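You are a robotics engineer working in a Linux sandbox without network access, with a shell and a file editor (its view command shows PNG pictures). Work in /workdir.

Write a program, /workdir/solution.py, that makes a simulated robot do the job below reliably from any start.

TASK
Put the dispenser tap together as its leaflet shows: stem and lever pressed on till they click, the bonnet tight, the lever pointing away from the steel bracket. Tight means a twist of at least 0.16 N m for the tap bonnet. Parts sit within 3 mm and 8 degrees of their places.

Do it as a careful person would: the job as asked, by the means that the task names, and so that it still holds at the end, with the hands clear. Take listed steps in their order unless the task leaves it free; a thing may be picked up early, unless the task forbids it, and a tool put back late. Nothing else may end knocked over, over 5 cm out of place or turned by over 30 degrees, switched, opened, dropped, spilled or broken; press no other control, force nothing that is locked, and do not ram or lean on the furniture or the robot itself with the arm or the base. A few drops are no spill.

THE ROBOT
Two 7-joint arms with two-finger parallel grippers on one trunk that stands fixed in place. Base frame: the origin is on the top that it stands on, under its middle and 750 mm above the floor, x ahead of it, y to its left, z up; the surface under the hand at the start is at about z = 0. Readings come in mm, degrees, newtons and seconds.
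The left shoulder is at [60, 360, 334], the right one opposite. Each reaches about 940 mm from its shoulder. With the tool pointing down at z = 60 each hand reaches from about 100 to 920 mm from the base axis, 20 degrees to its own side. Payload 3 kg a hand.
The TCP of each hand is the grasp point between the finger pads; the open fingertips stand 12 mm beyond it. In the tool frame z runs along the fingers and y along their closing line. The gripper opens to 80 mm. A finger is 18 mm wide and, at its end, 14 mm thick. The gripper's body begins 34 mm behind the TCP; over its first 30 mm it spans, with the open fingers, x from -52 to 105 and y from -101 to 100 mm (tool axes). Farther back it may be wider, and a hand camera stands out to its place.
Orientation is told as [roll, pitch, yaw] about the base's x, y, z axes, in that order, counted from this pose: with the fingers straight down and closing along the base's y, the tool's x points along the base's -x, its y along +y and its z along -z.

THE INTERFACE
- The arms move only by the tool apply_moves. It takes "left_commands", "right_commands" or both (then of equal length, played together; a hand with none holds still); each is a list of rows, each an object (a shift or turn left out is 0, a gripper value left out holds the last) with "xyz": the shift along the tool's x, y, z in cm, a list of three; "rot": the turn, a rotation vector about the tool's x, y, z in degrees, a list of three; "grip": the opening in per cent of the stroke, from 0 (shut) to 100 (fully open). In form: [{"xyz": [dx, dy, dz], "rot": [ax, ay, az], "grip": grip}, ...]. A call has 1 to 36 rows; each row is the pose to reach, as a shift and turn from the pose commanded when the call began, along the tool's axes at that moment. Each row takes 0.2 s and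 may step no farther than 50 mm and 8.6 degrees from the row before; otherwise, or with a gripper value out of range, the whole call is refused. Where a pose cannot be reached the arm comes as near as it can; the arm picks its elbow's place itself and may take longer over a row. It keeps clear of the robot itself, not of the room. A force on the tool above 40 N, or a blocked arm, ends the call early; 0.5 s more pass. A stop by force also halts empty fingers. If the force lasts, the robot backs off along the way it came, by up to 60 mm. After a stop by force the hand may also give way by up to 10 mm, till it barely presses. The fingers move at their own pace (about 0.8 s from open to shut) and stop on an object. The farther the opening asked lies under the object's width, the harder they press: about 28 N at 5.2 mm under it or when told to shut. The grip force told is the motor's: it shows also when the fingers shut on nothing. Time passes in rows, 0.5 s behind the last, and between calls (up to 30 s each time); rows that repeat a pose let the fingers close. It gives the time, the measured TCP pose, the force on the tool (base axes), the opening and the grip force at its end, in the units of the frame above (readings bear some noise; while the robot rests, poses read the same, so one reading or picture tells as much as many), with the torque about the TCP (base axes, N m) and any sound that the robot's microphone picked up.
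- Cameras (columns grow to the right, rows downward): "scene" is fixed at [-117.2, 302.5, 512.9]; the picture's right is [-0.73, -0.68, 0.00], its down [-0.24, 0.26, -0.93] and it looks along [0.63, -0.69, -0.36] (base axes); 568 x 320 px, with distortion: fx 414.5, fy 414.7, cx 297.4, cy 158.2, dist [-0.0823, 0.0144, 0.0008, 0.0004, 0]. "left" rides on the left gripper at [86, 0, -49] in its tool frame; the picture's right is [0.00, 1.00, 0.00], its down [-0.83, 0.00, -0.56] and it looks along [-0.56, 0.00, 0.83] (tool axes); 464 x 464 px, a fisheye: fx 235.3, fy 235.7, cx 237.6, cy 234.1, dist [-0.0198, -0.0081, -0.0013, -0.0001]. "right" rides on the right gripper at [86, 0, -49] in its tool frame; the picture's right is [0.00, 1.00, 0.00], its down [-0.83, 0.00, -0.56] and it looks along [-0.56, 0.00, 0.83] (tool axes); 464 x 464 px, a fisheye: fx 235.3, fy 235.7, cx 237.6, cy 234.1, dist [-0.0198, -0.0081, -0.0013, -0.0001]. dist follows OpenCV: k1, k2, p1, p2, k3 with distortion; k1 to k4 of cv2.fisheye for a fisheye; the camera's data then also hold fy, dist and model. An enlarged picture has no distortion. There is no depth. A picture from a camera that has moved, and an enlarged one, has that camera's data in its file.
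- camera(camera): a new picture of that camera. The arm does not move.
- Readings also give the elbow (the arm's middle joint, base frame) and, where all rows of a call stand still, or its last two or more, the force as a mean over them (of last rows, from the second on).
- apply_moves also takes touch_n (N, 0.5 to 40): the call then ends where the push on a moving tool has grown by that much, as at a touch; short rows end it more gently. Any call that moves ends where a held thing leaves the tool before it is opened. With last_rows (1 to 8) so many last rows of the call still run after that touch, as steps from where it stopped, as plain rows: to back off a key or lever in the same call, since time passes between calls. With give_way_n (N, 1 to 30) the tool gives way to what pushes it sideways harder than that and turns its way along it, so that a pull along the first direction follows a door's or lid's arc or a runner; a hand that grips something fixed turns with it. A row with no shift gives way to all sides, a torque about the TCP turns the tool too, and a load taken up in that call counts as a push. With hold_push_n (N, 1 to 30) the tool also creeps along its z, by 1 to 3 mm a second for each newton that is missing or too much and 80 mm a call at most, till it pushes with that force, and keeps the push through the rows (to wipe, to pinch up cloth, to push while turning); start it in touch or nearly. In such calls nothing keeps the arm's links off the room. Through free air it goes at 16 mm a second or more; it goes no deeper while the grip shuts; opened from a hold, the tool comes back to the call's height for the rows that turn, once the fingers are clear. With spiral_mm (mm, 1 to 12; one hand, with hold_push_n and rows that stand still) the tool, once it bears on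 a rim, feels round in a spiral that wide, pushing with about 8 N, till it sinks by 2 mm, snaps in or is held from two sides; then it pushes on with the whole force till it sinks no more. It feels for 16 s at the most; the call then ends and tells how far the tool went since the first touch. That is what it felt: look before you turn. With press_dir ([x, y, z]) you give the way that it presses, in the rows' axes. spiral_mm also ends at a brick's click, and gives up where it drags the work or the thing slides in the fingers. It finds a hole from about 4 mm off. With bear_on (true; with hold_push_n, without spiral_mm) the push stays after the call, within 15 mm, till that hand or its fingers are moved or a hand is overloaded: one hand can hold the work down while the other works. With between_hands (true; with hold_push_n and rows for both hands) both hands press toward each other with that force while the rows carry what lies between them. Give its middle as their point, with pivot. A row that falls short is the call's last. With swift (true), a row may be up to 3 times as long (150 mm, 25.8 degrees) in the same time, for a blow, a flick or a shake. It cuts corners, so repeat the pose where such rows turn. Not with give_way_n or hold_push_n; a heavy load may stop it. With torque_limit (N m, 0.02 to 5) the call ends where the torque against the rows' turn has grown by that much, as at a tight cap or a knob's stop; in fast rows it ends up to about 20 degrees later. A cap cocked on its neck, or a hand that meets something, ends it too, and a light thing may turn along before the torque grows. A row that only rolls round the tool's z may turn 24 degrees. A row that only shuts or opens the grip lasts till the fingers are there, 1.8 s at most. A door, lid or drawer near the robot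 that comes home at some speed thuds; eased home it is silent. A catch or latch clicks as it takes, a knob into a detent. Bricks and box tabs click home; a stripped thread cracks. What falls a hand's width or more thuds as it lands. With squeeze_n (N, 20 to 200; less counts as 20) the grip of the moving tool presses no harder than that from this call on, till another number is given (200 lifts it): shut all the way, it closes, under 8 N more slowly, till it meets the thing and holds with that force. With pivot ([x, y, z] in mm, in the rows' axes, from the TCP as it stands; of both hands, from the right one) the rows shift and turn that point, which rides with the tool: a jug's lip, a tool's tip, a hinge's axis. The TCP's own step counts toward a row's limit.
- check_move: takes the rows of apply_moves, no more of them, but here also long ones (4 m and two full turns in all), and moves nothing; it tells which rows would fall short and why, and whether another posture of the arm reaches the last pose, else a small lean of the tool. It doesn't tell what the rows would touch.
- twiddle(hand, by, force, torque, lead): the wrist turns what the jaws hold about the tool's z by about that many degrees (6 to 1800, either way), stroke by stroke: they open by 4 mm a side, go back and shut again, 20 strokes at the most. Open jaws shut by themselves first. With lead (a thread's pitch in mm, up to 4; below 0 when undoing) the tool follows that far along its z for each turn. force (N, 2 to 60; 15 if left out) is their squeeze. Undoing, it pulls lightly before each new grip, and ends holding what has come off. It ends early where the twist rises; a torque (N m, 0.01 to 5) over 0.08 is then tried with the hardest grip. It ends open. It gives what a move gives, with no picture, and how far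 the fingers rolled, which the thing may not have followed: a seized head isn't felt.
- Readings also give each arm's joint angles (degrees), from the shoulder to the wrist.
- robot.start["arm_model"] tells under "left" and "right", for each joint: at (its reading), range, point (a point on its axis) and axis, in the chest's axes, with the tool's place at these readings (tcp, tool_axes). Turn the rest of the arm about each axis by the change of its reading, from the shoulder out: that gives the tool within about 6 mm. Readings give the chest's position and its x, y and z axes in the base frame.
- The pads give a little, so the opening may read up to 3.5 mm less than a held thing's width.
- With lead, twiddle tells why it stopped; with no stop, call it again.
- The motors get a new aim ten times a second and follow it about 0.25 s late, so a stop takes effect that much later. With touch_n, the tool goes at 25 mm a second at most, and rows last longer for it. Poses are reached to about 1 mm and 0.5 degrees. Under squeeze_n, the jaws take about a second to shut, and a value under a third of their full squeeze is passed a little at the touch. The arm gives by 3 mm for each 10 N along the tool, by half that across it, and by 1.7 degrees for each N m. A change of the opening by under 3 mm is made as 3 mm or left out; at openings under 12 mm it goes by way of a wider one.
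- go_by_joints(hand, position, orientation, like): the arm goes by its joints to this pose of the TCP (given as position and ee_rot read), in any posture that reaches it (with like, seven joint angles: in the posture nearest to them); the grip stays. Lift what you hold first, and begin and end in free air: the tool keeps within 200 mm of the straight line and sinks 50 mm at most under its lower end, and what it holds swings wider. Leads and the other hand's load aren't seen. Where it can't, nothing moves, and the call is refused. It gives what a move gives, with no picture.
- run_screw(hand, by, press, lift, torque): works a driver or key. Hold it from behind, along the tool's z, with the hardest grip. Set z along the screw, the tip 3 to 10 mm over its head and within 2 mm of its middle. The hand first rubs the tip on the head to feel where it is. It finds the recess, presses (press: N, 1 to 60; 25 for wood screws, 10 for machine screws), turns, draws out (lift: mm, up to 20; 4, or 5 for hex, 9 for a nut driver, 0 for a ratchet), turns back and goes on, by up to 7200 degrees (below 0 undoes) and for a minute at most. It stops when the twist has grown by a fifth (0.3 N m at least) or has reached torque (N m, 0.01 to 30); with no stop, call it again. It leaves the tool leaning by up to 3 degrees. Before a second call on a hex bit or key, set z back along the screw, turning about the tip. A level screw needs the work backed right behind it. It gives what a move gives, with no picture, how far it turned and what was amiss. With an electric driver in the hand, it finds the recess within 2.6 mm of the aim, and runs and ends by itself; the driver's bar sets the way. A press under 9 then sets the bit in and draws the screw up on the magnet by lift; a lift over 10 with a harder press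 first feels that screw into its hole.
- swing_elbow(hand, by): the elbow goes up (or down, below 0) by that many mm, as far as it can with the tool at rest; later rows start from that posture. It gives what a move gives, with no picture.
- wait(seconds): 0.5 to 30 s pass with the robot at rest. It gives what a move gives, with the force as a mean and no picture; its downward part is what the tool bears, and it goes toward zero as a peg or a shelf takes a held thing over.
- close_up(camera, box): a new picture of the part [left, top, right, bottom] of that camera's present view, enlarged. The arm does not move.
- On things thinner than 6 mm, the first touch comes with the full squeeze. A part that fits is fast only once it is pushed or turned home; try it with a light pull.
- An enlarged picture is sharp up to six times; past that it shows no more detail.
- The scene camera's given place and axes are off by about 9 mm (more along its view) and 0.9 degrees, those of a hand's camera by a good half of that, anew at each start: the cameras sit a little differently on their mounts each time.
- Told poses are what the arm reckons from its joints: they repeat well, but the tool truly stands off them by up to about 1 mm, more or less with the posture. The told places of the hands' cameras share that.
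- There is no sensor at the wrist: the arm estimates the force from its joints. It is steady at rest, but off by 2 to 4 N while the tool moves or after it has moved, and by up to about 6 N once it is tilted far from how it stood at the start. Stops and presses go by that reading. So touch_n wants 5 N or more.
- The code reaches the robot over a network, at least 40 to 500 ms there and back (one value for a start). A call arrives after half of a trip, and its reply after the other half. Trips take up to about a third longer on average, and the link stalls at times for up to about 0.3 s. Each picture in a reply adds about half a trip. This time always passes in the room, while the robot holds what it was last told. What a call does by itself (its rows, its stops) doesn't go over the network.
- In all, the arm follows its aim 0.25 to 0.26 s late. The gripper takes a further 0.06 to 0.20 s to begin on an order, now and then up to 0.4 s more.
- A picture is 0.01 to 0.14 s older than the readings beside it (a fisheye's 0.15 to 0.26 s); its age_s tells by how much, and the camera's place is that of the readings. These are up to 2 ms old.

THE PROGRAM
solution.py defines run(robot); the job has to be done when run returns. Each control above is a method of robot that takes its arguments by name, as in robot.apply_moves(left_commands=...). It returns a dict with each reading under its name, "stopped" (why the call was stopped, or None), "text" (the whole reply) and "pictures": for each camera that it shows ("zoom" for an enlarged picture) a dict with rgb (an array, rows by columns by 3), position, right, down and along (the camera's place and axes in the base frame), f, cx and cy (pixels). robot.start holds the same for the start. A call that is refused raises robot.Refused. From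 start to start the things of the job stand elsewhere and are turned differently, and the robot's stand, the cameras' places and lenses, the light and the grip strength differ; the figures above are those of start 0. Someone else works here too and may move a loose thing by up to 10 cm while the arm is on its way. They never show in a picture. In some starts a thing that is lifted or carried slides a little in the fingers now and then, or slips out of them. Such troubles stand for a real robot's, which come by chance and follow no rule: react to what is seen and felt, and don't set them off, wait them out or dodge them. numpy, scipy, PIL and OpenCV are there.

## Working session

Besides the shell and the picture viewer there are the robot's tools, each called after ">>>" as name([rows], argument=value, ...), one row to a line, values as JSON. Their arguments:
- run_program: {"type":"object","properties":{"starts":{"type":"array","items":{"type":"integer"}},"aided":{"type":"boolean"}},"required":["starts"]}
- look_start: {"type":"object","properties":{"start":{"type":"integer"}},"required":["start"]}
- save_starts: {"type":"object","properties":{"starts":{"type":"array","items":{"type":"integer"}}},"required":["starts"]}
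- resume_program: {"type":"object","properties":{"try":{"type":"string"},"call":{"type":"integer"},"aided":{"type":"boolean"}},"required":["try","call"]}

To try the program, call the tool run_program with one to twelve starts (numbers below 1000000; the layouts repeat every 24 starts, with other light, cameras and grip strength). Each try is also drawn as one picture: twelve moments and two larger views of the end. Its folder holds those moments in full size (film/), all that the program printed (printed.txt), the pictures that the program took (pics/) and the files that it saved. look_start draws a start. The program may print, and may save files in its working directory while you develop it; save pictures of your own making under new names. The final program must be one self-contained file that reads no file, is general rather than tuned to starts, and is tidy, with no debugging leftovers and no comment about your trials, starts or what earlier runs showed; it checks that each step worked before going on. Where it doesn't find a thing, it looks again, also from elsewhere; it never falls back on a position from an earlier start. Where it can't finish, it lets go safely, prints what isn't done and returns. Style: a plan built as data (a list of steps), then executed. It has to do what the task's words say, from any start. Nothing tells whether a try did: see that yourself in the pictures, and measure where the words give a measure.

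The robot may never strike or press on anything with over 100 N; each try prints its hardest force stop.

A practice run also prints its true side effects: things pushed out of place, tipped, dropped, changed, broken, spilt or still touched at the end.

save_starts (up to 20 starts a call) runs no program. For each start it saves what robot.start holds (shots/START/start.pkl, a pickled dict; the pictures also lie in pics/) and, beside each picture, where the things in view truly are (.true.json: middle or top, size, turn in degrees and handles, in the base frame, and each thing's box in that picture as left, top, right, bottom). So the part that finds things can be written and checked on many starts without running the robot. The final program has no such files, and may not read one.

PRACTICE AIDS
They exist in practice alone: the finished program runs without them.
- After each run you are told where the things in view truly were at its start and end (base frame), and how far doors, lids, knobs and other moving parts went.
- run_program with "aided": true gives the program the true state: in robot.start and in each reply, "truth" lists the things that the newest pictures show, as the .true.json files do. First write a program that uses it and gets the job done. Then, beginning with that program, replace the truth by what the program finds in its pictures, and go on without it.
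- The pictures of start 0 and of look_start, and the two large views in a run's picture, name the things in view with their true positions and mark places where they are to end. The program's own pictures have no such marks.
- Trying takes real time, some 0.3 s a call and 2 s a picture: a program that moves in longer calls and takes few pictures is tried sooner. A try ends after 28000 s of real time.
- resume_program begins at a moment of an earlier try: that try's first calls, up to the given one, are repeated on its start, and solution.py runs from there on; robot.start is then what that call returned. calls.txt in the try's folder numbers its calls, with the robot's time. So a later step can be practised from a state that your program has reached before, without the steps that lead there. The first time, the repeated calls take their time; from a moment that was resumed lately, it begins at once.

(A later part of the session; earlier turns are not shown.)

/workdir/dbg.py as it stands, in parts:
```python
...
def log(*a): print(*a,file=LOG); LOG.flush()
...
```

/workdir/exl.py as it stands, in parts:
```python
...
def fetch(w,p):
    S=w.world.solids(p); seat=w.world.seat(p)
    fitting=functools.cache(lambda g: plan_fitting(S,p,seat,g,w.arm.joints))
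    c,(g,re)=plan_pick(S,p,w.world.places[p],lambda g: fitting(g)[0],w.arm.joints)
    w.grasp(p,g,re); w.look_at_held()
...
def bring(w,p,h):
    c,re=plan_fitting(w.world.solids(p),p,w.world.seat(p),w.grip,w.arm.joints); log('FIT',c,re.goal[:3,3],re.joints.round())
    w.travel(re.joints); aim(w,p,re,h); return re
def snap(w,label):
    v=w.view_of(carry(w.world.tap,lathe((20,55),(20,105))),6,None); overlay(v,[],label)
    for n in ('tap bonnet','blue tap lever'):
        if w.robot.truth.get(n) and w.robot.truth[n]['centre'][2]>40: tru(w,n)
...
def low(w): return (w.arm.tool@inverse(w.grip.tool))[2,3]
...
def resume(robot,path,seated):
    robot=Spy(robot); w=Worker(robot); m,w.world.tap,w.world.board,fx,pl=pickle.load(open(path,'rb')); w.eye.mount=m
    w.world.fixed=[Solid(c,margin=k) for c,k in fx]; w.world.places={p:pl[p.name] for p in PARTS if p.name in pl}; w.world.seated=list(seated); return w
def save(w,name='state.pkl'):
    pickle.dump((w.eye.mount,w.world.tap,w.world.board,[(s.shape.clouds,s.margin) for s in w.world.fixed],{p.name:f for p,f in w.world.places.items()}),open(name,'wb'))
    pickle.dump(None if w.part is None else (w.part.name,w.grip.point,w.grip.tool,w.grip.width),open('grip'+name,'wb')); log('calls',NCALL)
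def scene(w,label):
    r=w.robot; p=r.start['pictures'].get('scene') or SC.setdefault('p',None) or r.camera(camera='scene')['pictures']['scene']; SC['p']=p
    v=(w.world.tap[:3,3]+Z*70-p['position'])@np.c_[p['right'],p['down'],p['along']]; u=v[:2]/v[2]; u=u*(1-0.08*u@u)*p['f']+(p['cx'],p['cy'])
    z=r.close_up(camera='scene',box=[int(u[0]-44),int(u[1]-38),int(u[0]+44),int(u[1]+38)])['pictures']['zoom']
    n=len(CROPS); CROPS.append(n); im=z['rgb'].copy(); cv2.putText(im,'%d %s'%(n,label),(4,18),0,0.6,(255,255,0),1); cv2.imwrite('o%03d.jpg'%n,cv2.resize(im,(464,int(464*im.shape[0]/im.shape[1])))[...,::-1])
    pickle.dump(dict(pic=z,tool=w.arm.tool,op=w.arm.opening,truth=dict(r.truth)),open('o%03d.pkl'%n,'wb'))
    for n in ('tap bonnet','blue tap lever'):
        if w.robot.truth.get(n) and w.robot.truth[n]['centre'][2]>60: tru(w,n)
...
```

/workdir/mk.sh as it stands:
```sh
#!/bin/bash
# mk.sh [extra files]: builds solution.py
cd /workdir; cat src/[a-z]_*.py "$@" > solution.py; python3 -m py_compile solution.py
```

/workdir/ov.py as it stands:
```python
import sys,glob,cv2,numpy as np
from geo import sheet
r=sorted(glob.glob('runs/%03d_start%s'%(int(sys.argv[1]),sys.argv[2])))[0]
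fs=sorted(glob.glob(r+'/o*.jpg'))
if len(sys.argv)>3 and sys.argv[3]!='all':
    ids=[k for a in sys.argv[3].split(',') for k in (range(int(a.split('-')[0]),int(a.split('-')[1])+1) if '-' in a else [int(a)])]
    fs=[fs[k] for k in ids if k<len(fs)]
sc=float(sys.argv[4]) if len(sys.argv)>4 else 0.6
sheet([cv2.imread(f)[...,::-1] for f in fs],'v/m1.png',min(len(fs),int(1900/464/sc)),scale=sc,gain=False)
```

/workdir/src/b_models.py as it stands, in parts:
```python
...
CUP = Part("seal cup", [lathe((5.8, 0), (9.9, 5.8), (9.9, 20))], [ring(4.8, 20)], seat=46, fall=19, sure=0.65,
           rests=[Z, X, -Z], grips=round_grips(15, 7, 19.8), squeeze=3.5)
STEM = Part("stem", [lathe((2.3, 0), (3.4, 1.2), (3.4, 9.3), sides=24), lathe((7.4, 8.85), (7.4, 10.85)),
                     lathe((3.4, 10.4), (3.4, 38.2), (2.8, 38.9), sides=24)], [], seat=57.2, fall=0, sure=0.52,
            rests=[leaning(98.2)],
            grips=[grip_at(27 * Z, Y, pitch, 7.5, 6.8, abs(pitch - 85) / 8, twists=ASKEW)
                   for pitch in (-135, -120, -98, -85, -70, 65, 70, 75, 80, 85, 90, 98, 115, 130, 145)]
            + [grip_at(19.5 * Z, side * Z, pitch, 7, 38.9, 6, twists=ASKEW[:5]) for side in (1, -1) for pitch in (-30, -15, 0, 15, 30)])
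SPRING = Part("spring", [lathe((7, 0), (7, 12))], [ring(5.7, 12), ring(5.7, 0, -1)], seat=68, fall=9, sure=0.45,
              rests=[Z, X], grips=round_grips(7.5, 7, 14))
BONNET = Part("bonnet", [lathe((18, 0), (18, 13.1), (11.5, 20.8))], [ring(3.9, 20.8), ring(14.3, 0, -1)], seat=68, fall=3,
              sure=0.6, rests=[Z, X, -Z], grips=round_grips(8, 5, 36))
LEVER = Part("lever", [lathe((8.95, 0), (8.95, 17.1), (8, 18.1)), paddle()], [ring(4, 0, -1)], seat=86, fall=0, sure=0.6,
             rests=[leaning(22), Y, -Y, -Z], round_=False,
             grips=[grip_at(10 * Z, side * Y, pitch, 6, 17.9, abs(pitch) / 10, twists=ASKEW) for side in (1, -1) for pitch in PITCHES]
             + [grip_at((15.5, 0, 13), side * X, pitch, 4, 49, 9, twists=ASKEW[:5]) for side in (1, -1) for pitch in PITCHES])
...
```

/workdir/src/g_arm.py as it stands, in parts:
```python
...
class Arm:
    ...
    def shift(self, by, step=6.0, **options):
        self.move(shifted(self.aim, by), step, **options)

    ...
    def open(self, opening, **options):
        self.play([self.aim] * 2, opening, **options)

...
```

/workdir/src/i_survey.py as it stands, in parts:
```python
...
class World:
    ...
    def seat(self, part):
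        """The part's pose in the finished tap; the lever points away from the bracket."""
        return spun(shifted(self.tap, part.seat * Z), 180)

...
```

>>> resume_program(try="019_start16", call=232, aided=true)

```text
start 16: the program ran to its end; ended at 549 s after 122 calls; force stops 0; side effects: none; picture: runs/021_start16/film.png
truly, at the start (base frame, mm): seal cup middle [279.0, -174.0, 10.0], turned 60.0 degrees; tap spring middle [449.0, -449.0, 6.0], turned 170.0 degrees; valve stem middle [401.0, -292.0, 6.0], turned -19.0 degrees; tap bonnet middle [209.0, -291.0, 24.0], turned -17.0 degrees; blue tap lever middle [442.0, -391.0, 6.0], turned -46.0 degrees; mill spindle middle [403.0, 5.0, 68.0], turned -90.0 degrees; dispenser tap leaflet middle [616.0, -295.0, 133.0], turned -87.0 degrees; spring collar middle [403.0, 59.0, 18.0], turned -90.0 degrees; domed nut middle [346.0, 2.0, 23.0], turned -90.0 degrees; tap parts board middle [254.0, -356.0, 13.0], turned -82.0 degrees; mill spring middle [403.0, 113.0, 20.0], turned -90.0 degrees; thumb nut middle [346.0, 56.0, 21.0], turned -90.0 degrees; thumb nut middle [346.0, 109.0, 21.0], turned -90.0 degrees; grind ring middle [406.0, 167.0, 21.0], turned -90.0 degrees; mill parts board middle [348.0, 85.0, 11.0], turned -90.0 degrees; crank knob middle [290.0, 30.0, 29.0], turned -90.0 degrees
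truly, at the end (base frame, mm): valve stem middle [338.0, -215.0, 77.0], turned -68.0 degrees; tap bonnet middle [338.0, -215.0, 73.0], turned -51.0 degrees; blue tap lever middle [442.0, -391.0, 6.0], turned -46.0 degrees; tap parts board middle [254.0, -356.0, 13.0], turned -82.0 degrees; domed nut middle [346.0, 2.0, 23.0], turned -90.0 degrees; mill spindle middle [403.0, 5.0, 68.0], turned -90.0 degrees; crank knob middle [290.0, 30.0, 29.0], turned -90.0 degrees; thumb nut middle [346.0, 56.0, 21.0], turned -90.0 degrees; dispenser tap leaflet middle [616.0, -295.0, 133.0], turned -87.0 degrees; spring collar middle [403.0, 59.0, 18.0], turned -90.0 degrees; mill parts board middle [348.0, 85.0, 11.0], turned -90.0 degrees; thumb nut middle [346.0, 109.0, 21.0], turned -90.0 degrees; mill spring middle [403.0, 113.0, 20.0], turned -90.0 degrees; mill crank middle [288.0, 131.0, 25.0], turned -90.0 degrees; hand mill leaflet middle [642.0, 330.0, 133.0], turned -90.0 degrees; cone burr middle [342.0, 165.0, 23.0], turned -90.0 degrees
```

```bash
cd /workdir; cut -c1-320 runs/021_start16/log.txt | sed 's/right joints allow.*//; s/q \[[^]]*\]//; s/.name.: .tap bonnet., //' | grep -v "^truth\|^chest\|^left\|apply 2"
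```

```text
#1 t348 apply 3  p [ 338.2 -215.3   76.8]  F [ 0.6 -0.1 -0.1] Tz -0.07 op 44.2 0.0   
#3 t355 apply 19  p [ 338.3 -215.1   76.4]  F [ 0.4  0.8 -0.7] Tz 0.28 op 35.1 31.8   
#5 t359 apply 10  p [ 338.  -215.    76.7]  F [-1.7  0.6 -0.2] Tz -0.05 op 43.9 0.1   
44 [-10.  -6.  -9.  -4.   1.  -4.  -3. -13.  -4.  -1. -12.  -6.   2.   3.  -1.  -5.   1.  -9.   0.  -3.  -1.  -3.   9.  -6.] -0.034999999999999996 0.049497474683058325
[[43.9 43.9 43.9 43.9 43.9 43.9 43.9 43.9 43.9 43.9 43.9 43.9 43.9 43.9 43.9 43.9 43.9 43.9 43.9 43.9 43.9 43.9 43.9 43.9]
 [-1.  -1.7 -2.1 -1.  -0.8 -0.8 -1.5  0.  -2.1 -0.6 -0.1 -0.5 -0.4 -0.4 -0.9 -1.6 -0.4 -1.5 -1.8 -0.2  0.2 -0.5 -2.1 -2.1]
 [ 0.4  1.  -0.5  0.4  0.3  1.   2.3  1.7  1.1  1.   0.9  0.2  0.5  1.2  1.4  1.2  1.4  0.8 -0.3 -0.7 -1.   0.1  0.   0.1]
 [ 0.2 -2.  -1.9  0.  -1.9 -1.3 -0.1 -1.3 -0.8 -0.3  0.3 -1.9 -0.4 -0.7 -0.6 -1.2 -0.7  0.7  1.1 -1.1 -1.6 -0.4 -0.7 -1.1]
 [76.7 77.4 77.2 76.9 76.7 76.7 76.8 76.6 76.6 76.5 76.3 76.7 76.5 76.4 76.4 76.9 76.8 76.5 76.6 76.4 76.9 76.6 76.5 76.6]
 [ 0.1  0.   0.1  0.2  0.2  0.2 -0.1  0.2 -0.1 -0.1  0.   0.2 -0.1  0.   0.   0.2  0.3  0.2  0.2  0.2 -0.1  0.   0.2  0.2]]
0.05 turned 22.4 -0.02 [-0.6  1.  -0.5] 43.9 stopped in row 7 (right hand): the torque grew by the amount asked; the commanded pose is now the measured one False
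0.1 turned 16.9 0.02 [-1.1  1.   1.9] 43.9 stopped in row 5 (right hand): the torque grew by the amount asked; the commanded pose is now the measured one False
0.15 turned 79.7 -0.01 [-1.8  1.2 -0.2] 43.9 None False
0.2 turned 79.9 -0.08 [-1.8 -0.2 -0.1] 43.9 None False
0.25 turned 23.2 0.12 [-2.   0.  -0.4] 43.9 stopped in row 7 (right hand): the torque grew by the amount asked; the commanded pose is now the measured one False
0.3 turned 80.0 -0.19 [-1.2  0.4  0.3] 43.9 None False
0.4 turned 80.2 0.01 [-0.4 -0.4  0.1] 43.9 None False
0 [19. 45. 25. 16. 42. 31. 19. 50. 44. 16.  8. 18. 15. 28. 47. 37. -2. 53. 27. -3. 45. 44. 29. 27.] 0.2833333333333333 0.1559291149493541
[[35.1 35.1 35.1 34.8 35.1 35.4 35.1 34.8 35.1 35.4 35.1 35.1 35.1 35.1 35.1 35.1 34.8 35.1 35.4 35.1 34.8 35.1 35.4 35.1]
 [ 1.3 -0.6 -0.9 -1.2 -0.7 -1.   0.3 -0.6 -2.2 -2.  -1.7 -0.9 -1.6 -4.4 -2.8 -2.5 -2.  -4.7 -2.8 -2.3 -0.6 -1.4 -2.2 -2.8]
 [ 3.   3.   0.4  1.2  0.7  3.8  1.   1.   1.3  1.   1.  -0.6 -1.2 -1.2  0.1  0.3  2.   3.9  0.8  0.1  0.4 -1.5 -0.1  0.9]
 [-0.1 -0.4  0.1 -0.4  0.7 -0.8 -1.1 -0.2 -0.2  0.3 -1.2 -1.1 -0.6 -1.2 -1.5 -0.9 -1.  -1.8  0.7  0.1 -1.7 -0.3  0.8  1.2]
 [76.4 76.4 76.2 76.2 76.1 76.1 76.1 76.1 76.  76.  76.1 76.1 76.4 76.4 76.4 76.4 76.4 76.1 76.1 76.1 76.1 76.3 76.3 76.4]
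 [ 0.5  0.6  0.5  0.4  0.9  0.8  0.4  0.7  0.8  0.7  0.7  0.7  0.6  0.7  0.8  0.7  0.3  0.9  0.7  0.   0.9  0.9  0.6  0.7]]
0.05 turned 0.7 -0.33 [-1.6 -0.7  0.4] 35.1 stopped in row 2 (right hand): the torque grew by the amount asked; the commanded pose is now the measured one False
0.1 turned 0.2 -0.23 [-1.2  2.6  0.3] 35.1 stopped in row 2 (right hand): the torque grew by the amount asked; the commanded pose is now the measured one False
0.15 turned 0.2 -0.07 [-0.9 -0.7 -1.2] 35.1 stopped in row 2 (right hand): the torque grew by the amount asked; the commanded pose is now the measured one False
0.2 turned 0.3 -0.25 [-1.4 -0.6  0.6] 35.1 stopped in row 2 (right hand): the torque grew by the amount asked; the commanded pose is now the measured one False
0.25 turned 2.7 -0.33 [-3.4  0.4  1.9] 35.1 stopped in row 3 (right hand): the torque grew by the amount asked; the commanded pose is now the measured one False
0.3 turned 1.3 -0.18 [-1.3  0.1 -0.3] 35.1 stopped in row 2 (right hand): the torque grew by the amount asked; the commanded pose is now the measured one False
0.4 turned 33.5 -0.05 [-3.1  1.1 -0.4] 35.1 stopped in row 10 (right hand): the torque grew by the amount asked; the commanded pose is now the measured one False
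  TRUTH {'centre': [338.0, -215.0, 73.0], 'tilt': 0, 'yaw': -51.0, 'foot_top_z': [63.0, 84.0]}
#119 t549 twidd 0 {'by': 120, 'lead': 1.5, 'torque': 0.2} p [ 338.  -214.5   76.3]  F [-1.8  0.4 -1.2] Tz 0.01 op 54.1 0.0  the twist at the wrist rose to the torque asked for fingers rolled: 2.0 / strokes: 2 / stopped: the twist at the wrist rose to the torque asked for
the twist at the wrist rose to the torque asked for  0.0
right_joint angles: [-18.3, 27.8, 57.5, 145.3, 126.9, -29.6, -79.5]
right_elbow: [259.0, -353.1, 593.0]
fingers rolled: 2.0
strokes: 2
stopped: the twist at the wrist rose to the torque asked for
  TRUTH {'centre': [338.0, -215.0, 73.0], 'tilt': 0, 'yaw': -51.0, 'foot_top_z': [63.0, 84.0]}
```

```bash
cd /workdir; tail -1 runs/021_start16/calls.txt; sed -i 's/seat=68, fall=3,/seat=63.3, fall=3,/; s/seat=86, fall=0/seat=85, fall=0/' src/b_models.py; cat > ex9.py <<'E'

def run(robot):
    w=resume(robot,'/workdir/runs/019_start16/state2.pkl',[CUP,STEM,SPRING,BONNET]); a=w.arm
    w.world.places[BONNET]=w.world.seat(BONNET); w.world.tap[:2,3]=(338.3,-214.9)
    for p in (CUP,STEM,SPRING,BONNET): w.world.places[p]=w.world.seat(p)
    a.shift(Z*45)
    fetch(w,LEVER)
    re=bring(w,LEVER,17); save(w)
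    a.shift(-Z*20,2,touch_n=5); log('low',low(w)); snap(w,'touch'); scene(w,'touch')
    for k in range(14):
        a.shift(-Z*1.2); log('low',low(w))
        if abs(a.force).max()>28: break
    snap(w,'pressed'); a.open(re.opening); a.shift(Z*35); snap(w,'after'); scene(w,'after')
E
./mk.sh dbg.py exl.py ex9.py
```

```text
354 548.8 s close_up
```

>>> resume_program(try="021_start16", call=354, aided=true)

```text
start 16: the program ran to its end; ended at 621 s after 53 calls; force stops 0; side effects: none; picture: runs/022_start16/film.png
truly, at the start (base frame, mm): seal cup middle [279.0, -174.0, 10.0], turned 60.0 degrees; tap spring middle [449.0, -449.0, 6.0], turned 170.0 degrees; valve stem middle [401.0, -292.0, 6.0], turned -19.0 degrees; tap bonnet middle [209.0, -291.0, 24.0], turned -17.0 degrees; blue tap lever middle [442.0, -391.0, 6.0], turned -46.0 degrees; mill spindle middle [403.0, 5.0, 68.0], turned -90.0 degrees; dispenser tap leaflet middle [616.0, -295.0, 133.0], turned -87.0 degrees; spring collar middle [403.0, 59.0, 18.0], turned -90.0 degrees; domed nut middle [346.0, 2.0, 23.0], turned -90.0 degrees; tap parts board middle [254.0, -356.0, 13.0], turned -82.0 degrees; mill spring middle [403.0, 113.0, 20.0], turned -90.0 degrees; thumb nut middle [346.0, 56.0, 21.0], turned -90.0 degrees; thumb nut middle [346.0, 109.0, 21.0], turned -90.0 degrees; grind ring middle [406.0, 167.0, 21.0], turned -90.0 degrees; mill parts board middle [348.0, 85.0, 11.0], turned -90.0 degrees; crank knob middle [290.0, 30.0, 29.0], turned -90.0 degrees
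truly, at the end (base frame, mm): tap bonnet middle [338.0, -215.0, 73.0], turned -51.0 degrees; blue tap lever middle [322.0, -215.0, 93.0], turned -91.0 degrees; tap parts board middle [254.0, -356.0, 13.0], turned -82.0 degrees; mill spindle middle [403.0, 5.0, 68.0], turned -90.0 degrees; domed nut middle [346.0, 2.0, 23.0], turned -90.0 degrees; crank knob middle [290.0, 30.0, 29.0], turned -90.0 degrees; dispenser tap leaflet middle [616.0, -295.0, 133.0], turned -87.0 degrees; thumb nut middle [346.0, 56.0, 21.0], turned -90.0 degrees; spring collar middle [403.0, 59.0, 18.0], turned -90.0 degrees; mill parts board middle [348.0, 85.0, 11.0], turned -90.0 degrees; thumb nut middle [346.0, 109.0, 21.0], turned -90.0 degrees; mill spring middle [403.0, 113.0, 20.0], turned -90.0 degrees; hand mill leaflet middle [642.0, 330.0, 133.0], turned -90.0 degrees; mill crank middle [288.0, 131.0, 25.0], turned -90.0 degrees; cone burr middle [342.0, 165.0, 23.0], turned -90.0 degrees; mill case middle [333.0, 300.0, 69.0], turned -90.0 degrees
```

```bash
cd /workdir; cut -c1-220 runs/022_start16/log.txt | sed 's/right joints allow.*//; s/q \[[^]]*\]//; s/.name.: //' | grep -v "^truth\|^chest\|^left\|go_by"; python3 ov.py 22 16 all 0.7
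```

```text
#1 t553 apply 10  p [ 338.1 -214.6  121.5]  F [-1.3  1.3 -1.7] Tz -0.14 op 54.1 0.0   
GRASP lever point [ 0.  0. 10.] w 17.9 pitch 15 lean 7 goal [ 452.4 -380.7   18. ] open 27.9 
#2 t555 apply 2  p [ 338.1 -214.6  121.4]  F [-1.3  1.3 -1.7] Tz -0.14 op 28.1 0.0   
  o0 look lever mid [ 441.7 -391.3    6.1] tilt 20.1 az -135 yaw -135.2 sup 0.91
#7 t562 apply 3  p [ 450.9 -381.8   63.3]  F [-1.   1.1 -1.9] Tz -0.11 op 28.1 0.0   
#8 t564 apply 5  p [ 451.1 -381.8   39.2]  F [-1.6  0.8 -0.3] Tz -0.13 op 28.1 0.1   
  o1 look lever mid [ 441.6 -391.4    6.4] tilt 19.4 az -135 yaw -135.1 sup 0.88
#10 t566 apply 3  p [ 451.1 -381.9   37.1]  F [-2.2  0.5 -1.2] Tz -0.03 op 28.1 0.1   
#11 t568 apply 8 {'touch_n': 7} p [ 450.6 -382.2   19. ]  F [-1.3 -0.7 -0.1] Tz -0.02 op 28.1 0.0   
#12 t570 apply 2  p [ 450.7 -382.2   19. ]  F [-1.2 -0.6 -0.3] Tz 0.07 op 17.4 32.0   
#13 t572 apply 10  p [ 451.2 -381.6   63.9]  F [-1.7  0.3 -1.4] Tz -0.07 op 17.4 32.1   
  o2 held lever mid [ 442.1 -390.4   50.7] tilt 21.2 az -136 yaw -136.1 sup 0.89 point [-0.6 -0.   6.8] moved [-0.   0.   0.1] [ 0.1 -1.8  1. ]
FIT 1.558299825614968 [ 339.4 -214.8  102.1] [ 137.   36. -105.  159.   48.   59.  -12.]
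#19 t582 apply 7  p [ 339.4 -214.8  119.1]  F [-3.2 -0.2  1.6] Tz 0.0 op 17.4 31.5   
#20 t584 apply 3  p [ 339.4 -214.8  119.1]  F [-3.2 -0.1  1.7] Tz 0.01 op 17.4 31.9   
#21 t585 apply 3  p [ 339.6 -215.5  118.9]  F [-3.2  0.6  1.4] Tz 0.0 op 17.4 31.9   
#22 t586 apply 3  p [ 339.4 -214.8  119. ]  F [-2.   0.8  0.6] Tz -0.12 op 17.4 32.1   
  o3 held lever mid [ 322.9 -214.9  111.1] tilt 0.8 az -104 yaw -179.5 sup 0.83 point [-0.7  0.   7. ] moved [-0.1  0.   0.2] [-0.3  0.1 -0.2]
  o4 tap [ 0.9 -0.6  0.2 -0.  -0.   0.2] 0.8
#24 t588 apply 3  p [ 340.1 -215.5  119.9]  F [-2.3  1.1 -0.2] Tz -0.15 op 17.4 32.3   
#25 t589 apply 3  p [ 340.5 -215.1  119.8]  F [-2.4  0.8  0.6] Tz -0.16 op 17.4 32.0   
#26 t591 apply 3  p [ 340.5 -215.   119.7]  F [-2.5  1.2  0.8] Tz -0.17 op 17.4 31.9   
#27 t592 apply 3  p [ 339.6 -215.8  119.9]  F [-2.3  2.   0.6] Tz -0.09 op 17.4 32.4   
  o5 held lever mid [ 323.2 -216.   111.9] tilt 0.2 az -92 yaw -179.5 sup 0.86 point [-0.8  0.   7. ] moved [-0.1  0.   0.1] [-0.1 -0.  -0.1]
  o6 tap [-0.1 -0.1  0.2 -0.  -0.   0. ] 0.81
#29 t594 apply 3  p [ 339.9 -215.1  119.5]  F [-1.4  1.3  1.4] Tz -0.06 op 17.4 32.0   
#30 t596 apply 3  p [ 340.4 -215.7  119.5]  F [-1.8  1.2  1.8] Tz -0.04 op 17.4 31.9   
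#31 t597 apply 3  p [ 340.5 -215.8  119.5]  F [-1.7  1.3  2.1] Tz 0.02 op 17.4 32.1   
#32 t598 apply 3  p [ 339.9 -214.9  119.4]  F [-1.6  1.1  1.7] Tz 0.02 op 17.4 32.3   
calls [32]
#33 t601 apply 13 {'touch_n': 5} p [ 340.3 -214.8  102.5]  F [-3.   0.9  2. ] Tz -0.14 op 17.4 31.8  stopped in row 12 : the force on the tool changed by as much as was asked;  
low 85.48059550873742
  TRUTH {'tap bonnet', 'centre': [338.0, -215.0, 73.0], 'tilt': 0, 'yaw': -51.0, 'foot_top_z': [63.0, 84.0]}
  TRUTH {'blue tap lever', 'centre': [323.0, -214.0, 94.0], 'tilt': 1, 'yaw': -90.0, 'foot_top_z': [85.0, 103.0]}
  TRUTH {'tap bonnet', 'centre': [338.0, -215.0, 73.0], 'tilt': 0, 'yaw': -51.0, 'foot_top_z': [63.0, 84.0]}
  TRUTH {'blue tap lever', 'centre': [323.0, -214.0, 94.0], 'tilt': 1, 'yaw': -90.0, 'foot_top_z': [85.0, 103.0]}
#37 t604 apply 3  p [ 340.6 -214.8  102.4]  F [-3.4  1.1  4.1] Tz -0.14 op 17.4 31.7   
low 85.38059550873743
#38 t605 apply 3  p [ 340.6 -214.7  102. ]  F [-4.5  0.7  7.5] Tz -0.16 op 17.4 31.5   
low 84.98059550873742
#39 t606 apply 3  p [ 340.7 -215.   101.9]  F [-4.   1.4 10.8] Tz -0.1 op 17.4 32.0   
low 84.88051328282313
#40 t608 apply 3  p [ 340.8 -214.7  100.8]  F [-6.8  0.1 15.6] Tz -0.08 op 17.4 31.6   heard: snap
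low 83.78221053335034
#41 t609 apply 3  p [ 340.9 -214.9  100.7]  F [-6.1  1.3 18.8] Tz -0.09 op 17.4 32.1   
low 83.68051328282313
#42 t611 apply 3  p [ 341.  -214.9  100.3]  F [-5.1 -0.4 20.8] Tz -0.04 op 17.4 31.8   
low 83.27903232818214
#43 t612 apply 3  p [ 341.2 -214.8   99.6]  F [-5.  -1.1 21.3] Tz -0.05 op 17.2 32.1   
low 82.57903232818214
#44 t613 apply 3  p [ 341.4 -215.    97.7]  F [-5.5 -0.8 22. ] Tz -0.08 op 17.4 31.6   
low 80.67903232818215
#45 t614 apply 3  p [ 341.3 -215.    97.2]  F [-6.5 -1.2 23.4] Tz -0.07 op 17.4 32.2   
low 80.17903232818215
#46 t616 apply 3  p [ 341.5 -214.9   97.3]  F [-7.7 -1.3 28.1] Tz -0.08 op 17.4 31.8   
low 80.27903232818214
  TRUTH {'tap bonnet', 'centre': [338.0, -215.0, 73.0], 'tilt': 0, 'yaw': -51.0, 'foot_top_z': [63.0, 84.0]}
  TRUTH {'blue tap lever', 'centre': [324.0, -214.0, 93.0], 'tilt': 2, 'yaw': -91.0, 'foot_top_z': [83.0, 103.0]}
#48 t618 apply 2  p [ 341.6 -215.1   97.8]  F [-1.5  1.1  1.2] Tz -0.11 op 28.3 0.0   
#49 t621 apply 8  p [ 340.1 -214.5  124.7]  F [-2.   1.3 -1.7] Tz -0.09 op 28.3 0.1   
  TRUTH {'tap bonnet', 'centre': [338.0, -215.0, 73.0], 'tilt': 0, 'yaw': -51.0, 'foot_top_z': [63.0, 84.0]}
  TRUTH {'blue tap lever', 'centre': [322.0, -215.0, 93.0], 'tilt': 0, 'yaw': -91.0, 'foot_top_z': [84.0, 102.0]}
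  TRUTH {'tap bonnet', 'centre': [338.0, -215.0, 73.0], 'tilt': 0, 'yaw': -51.0, 'foot_top_z': [63.0, 84.0]}
  TRUTH {'blue tap lever', 'centre': [322.0, -215.0, 93.0], 'tilt': 0, 'yaw': -91.0, 'foot_top_z': [84.0, 102.0]}
```

View /workdir/v/m1.png

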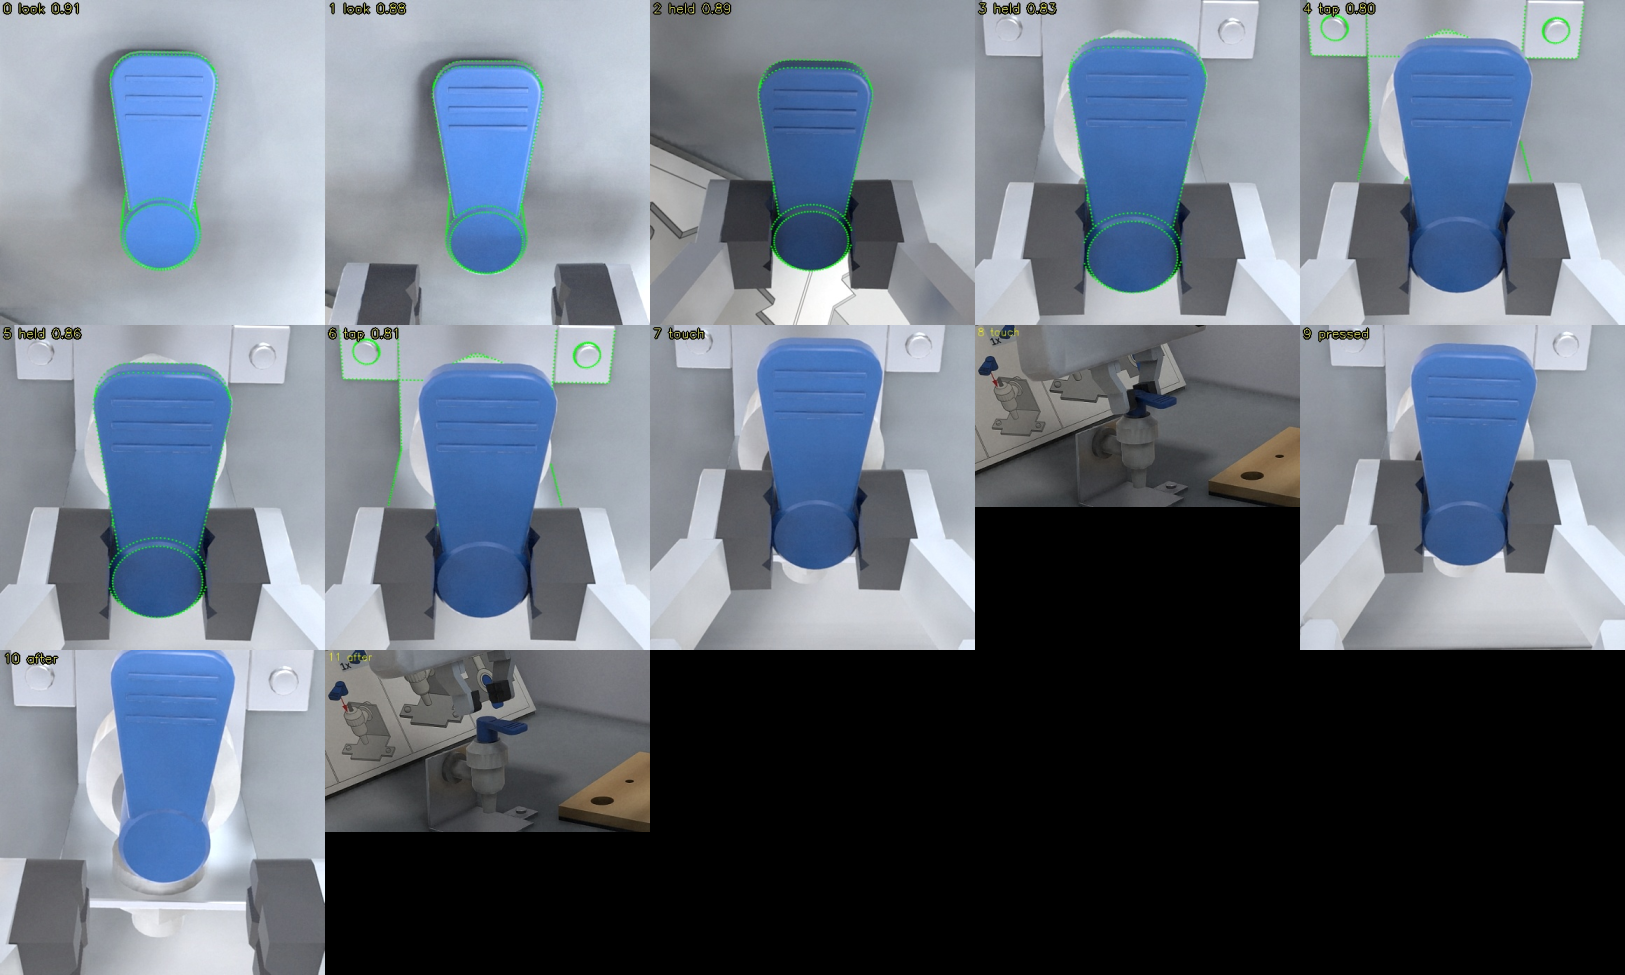

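```bash
cd /workdir; grep -E "^  o[0-9]+ |GRASP" runs/014_start16/log.txt | cut -c1-170; python3 ov.py 14 16 1,2,3,5,7,9,10,11,13,16,17,19,20,21,25 0.8
```

```text
GRASP seal cup point [ 0.  0. 15.] w 19.8 pitch 15 lean 15 goal [ 276.4 -173.6   21.5] open 29.8 q [ 102.   22.  -59.  151. -150.  -11.   33.]
  o0 look seal cup mid [ 278.7 -174.8   10.1] tilt 0.3 az 55 yaw -3.1 sup 0.96
  o1 look seal cup mid [ 278.3 -174.7   10.2] tilt 0.3 az 43 yaw -2.4 sup 0.96
  o2 held seal cup mid [ 275.3 -173.9   51.9] tilt 2.4 az 31 yaw -2.3 sup 0.65 point [-3.4  0.   9.3] moved [-3.3 -0.3  2.2] [-1.  -1.2 -0.5]
  o3 held seal cup mid [ 339.1 -214.6   86. ] tilt 1.2 az 170 yaw -14.9 sup 0.69 point [-1.9 -0.2  8.4] moved [ 1.5 -0.2 -1. ] [0.6 1.1 0.2]
  o4 tap [-0.1 -0.8  0.1 -0.   0.   0.2] 0.64
  o5 held seal cup mid [ 338.  -215.8   85.2] tilt 0.1 az -171 yaw -15.2 sup 0.66 point [-1.6 -0.3  8.2] moved [ 0.3 -0.1 -0.2] [-0.   0.3  0.3]
  o6 tap [-0.  -0.2 -0.  -0.   0.  -0.1] 0.66
GRASP stem point [ 0.  0. 27.] w 6.8 pitch 80 lean 18 goal [ 403.5 -300.8   14.1] open 16.8 q [ -21.   10.   28.  159.   41.   21. -140.]
  o8 look stem mid [ 400.5 -292.3    6.4] tilt 97.4 az -72 yaw 107.9 sup 0.87
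  o9 look stem mid [ 401.  -293.1    6.6] tilt 98.2 az -72 yaw 107.9 sup 0.86
  o10 held stem mid [ 400.8 -291.7   51.7] tilt 97.2 az -72 yaw 110.9 sup 0.79 point [-0.4 -0.   9.6] moved [-1.1  0.4 -0. ] [-0.1  0.8 -0.2]
  o11 held stem mid [ 336.3 -214.    88. ] tilt 2.4 az 118 yaw 120.0 sup 0.83 point [-3.6  0.1 12.1] moved [-3.2  0.1  2.5] [ 0.  -2.4  0. ]
  o12 tap [ 0.2  0.4 -0.1  0.  -0.  -0. ] 0.62
  o13 held stem mid [ 338.2 -215.5   92.7] tilt 0.2 az 4 yaw 120.0 sup 0.83 point [-3.4  0.1 11.9] moved [ 0.2  0.  -0.1] [0.1 0.  0.1]
  o14 tap [-0.1 -0.1 -0.   0.   0.   0. ] 0.6
GRASP spring point [0.  0.  7.5] w 14 pitch 15 lean 15 goal [ 448.8 -448.    14.3] open 24.0 q [  26.   19.  -42.  159.  -36.   -7. -111.]
  o18 look spring mid [ 448.7 -449.5    5.2] tilt 5.4 az -41 yaw -3.3 sup 0.62
  o19 look spring mid [ 447.7 -448.5    3.8] tilt 8.2 az -49 yaw -9.5 sup 0.77
  o20 held spring mid [ 446.1 -447.4   44. ] tilt 9.7 az -55 yaw -10.0 sup 0.86 point [-3.   0.2 10.7] moved [-3.1  0.2  2.1] [ 0.8 -1.4  0.9]
  o21 held spring mid [ 335.5 -216.4  108.3] tilt 10.5 az -159 yaw -120.3 sup 0.91 point [0.9 0.1 8.4] moved [ 3.8 -0.1 -2.3] [  0.6 -10.9   0.7]
  o22 tap [ 1.   0.1  1.3  0.  -0.  -0.4] 0.66
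  o23 held spring mid [ 338.3 -215.5  106.5] tilt 0.4 az -137 yaw -120.9 sup 0.87 point [0.8 0.1 8.5] moved [-0. -0.  0.] [ 0.  -0.2 -0.1]
  o24 tap [-0.1 -0.2  0.2 -0.  -0.   0.1] 0.7
```

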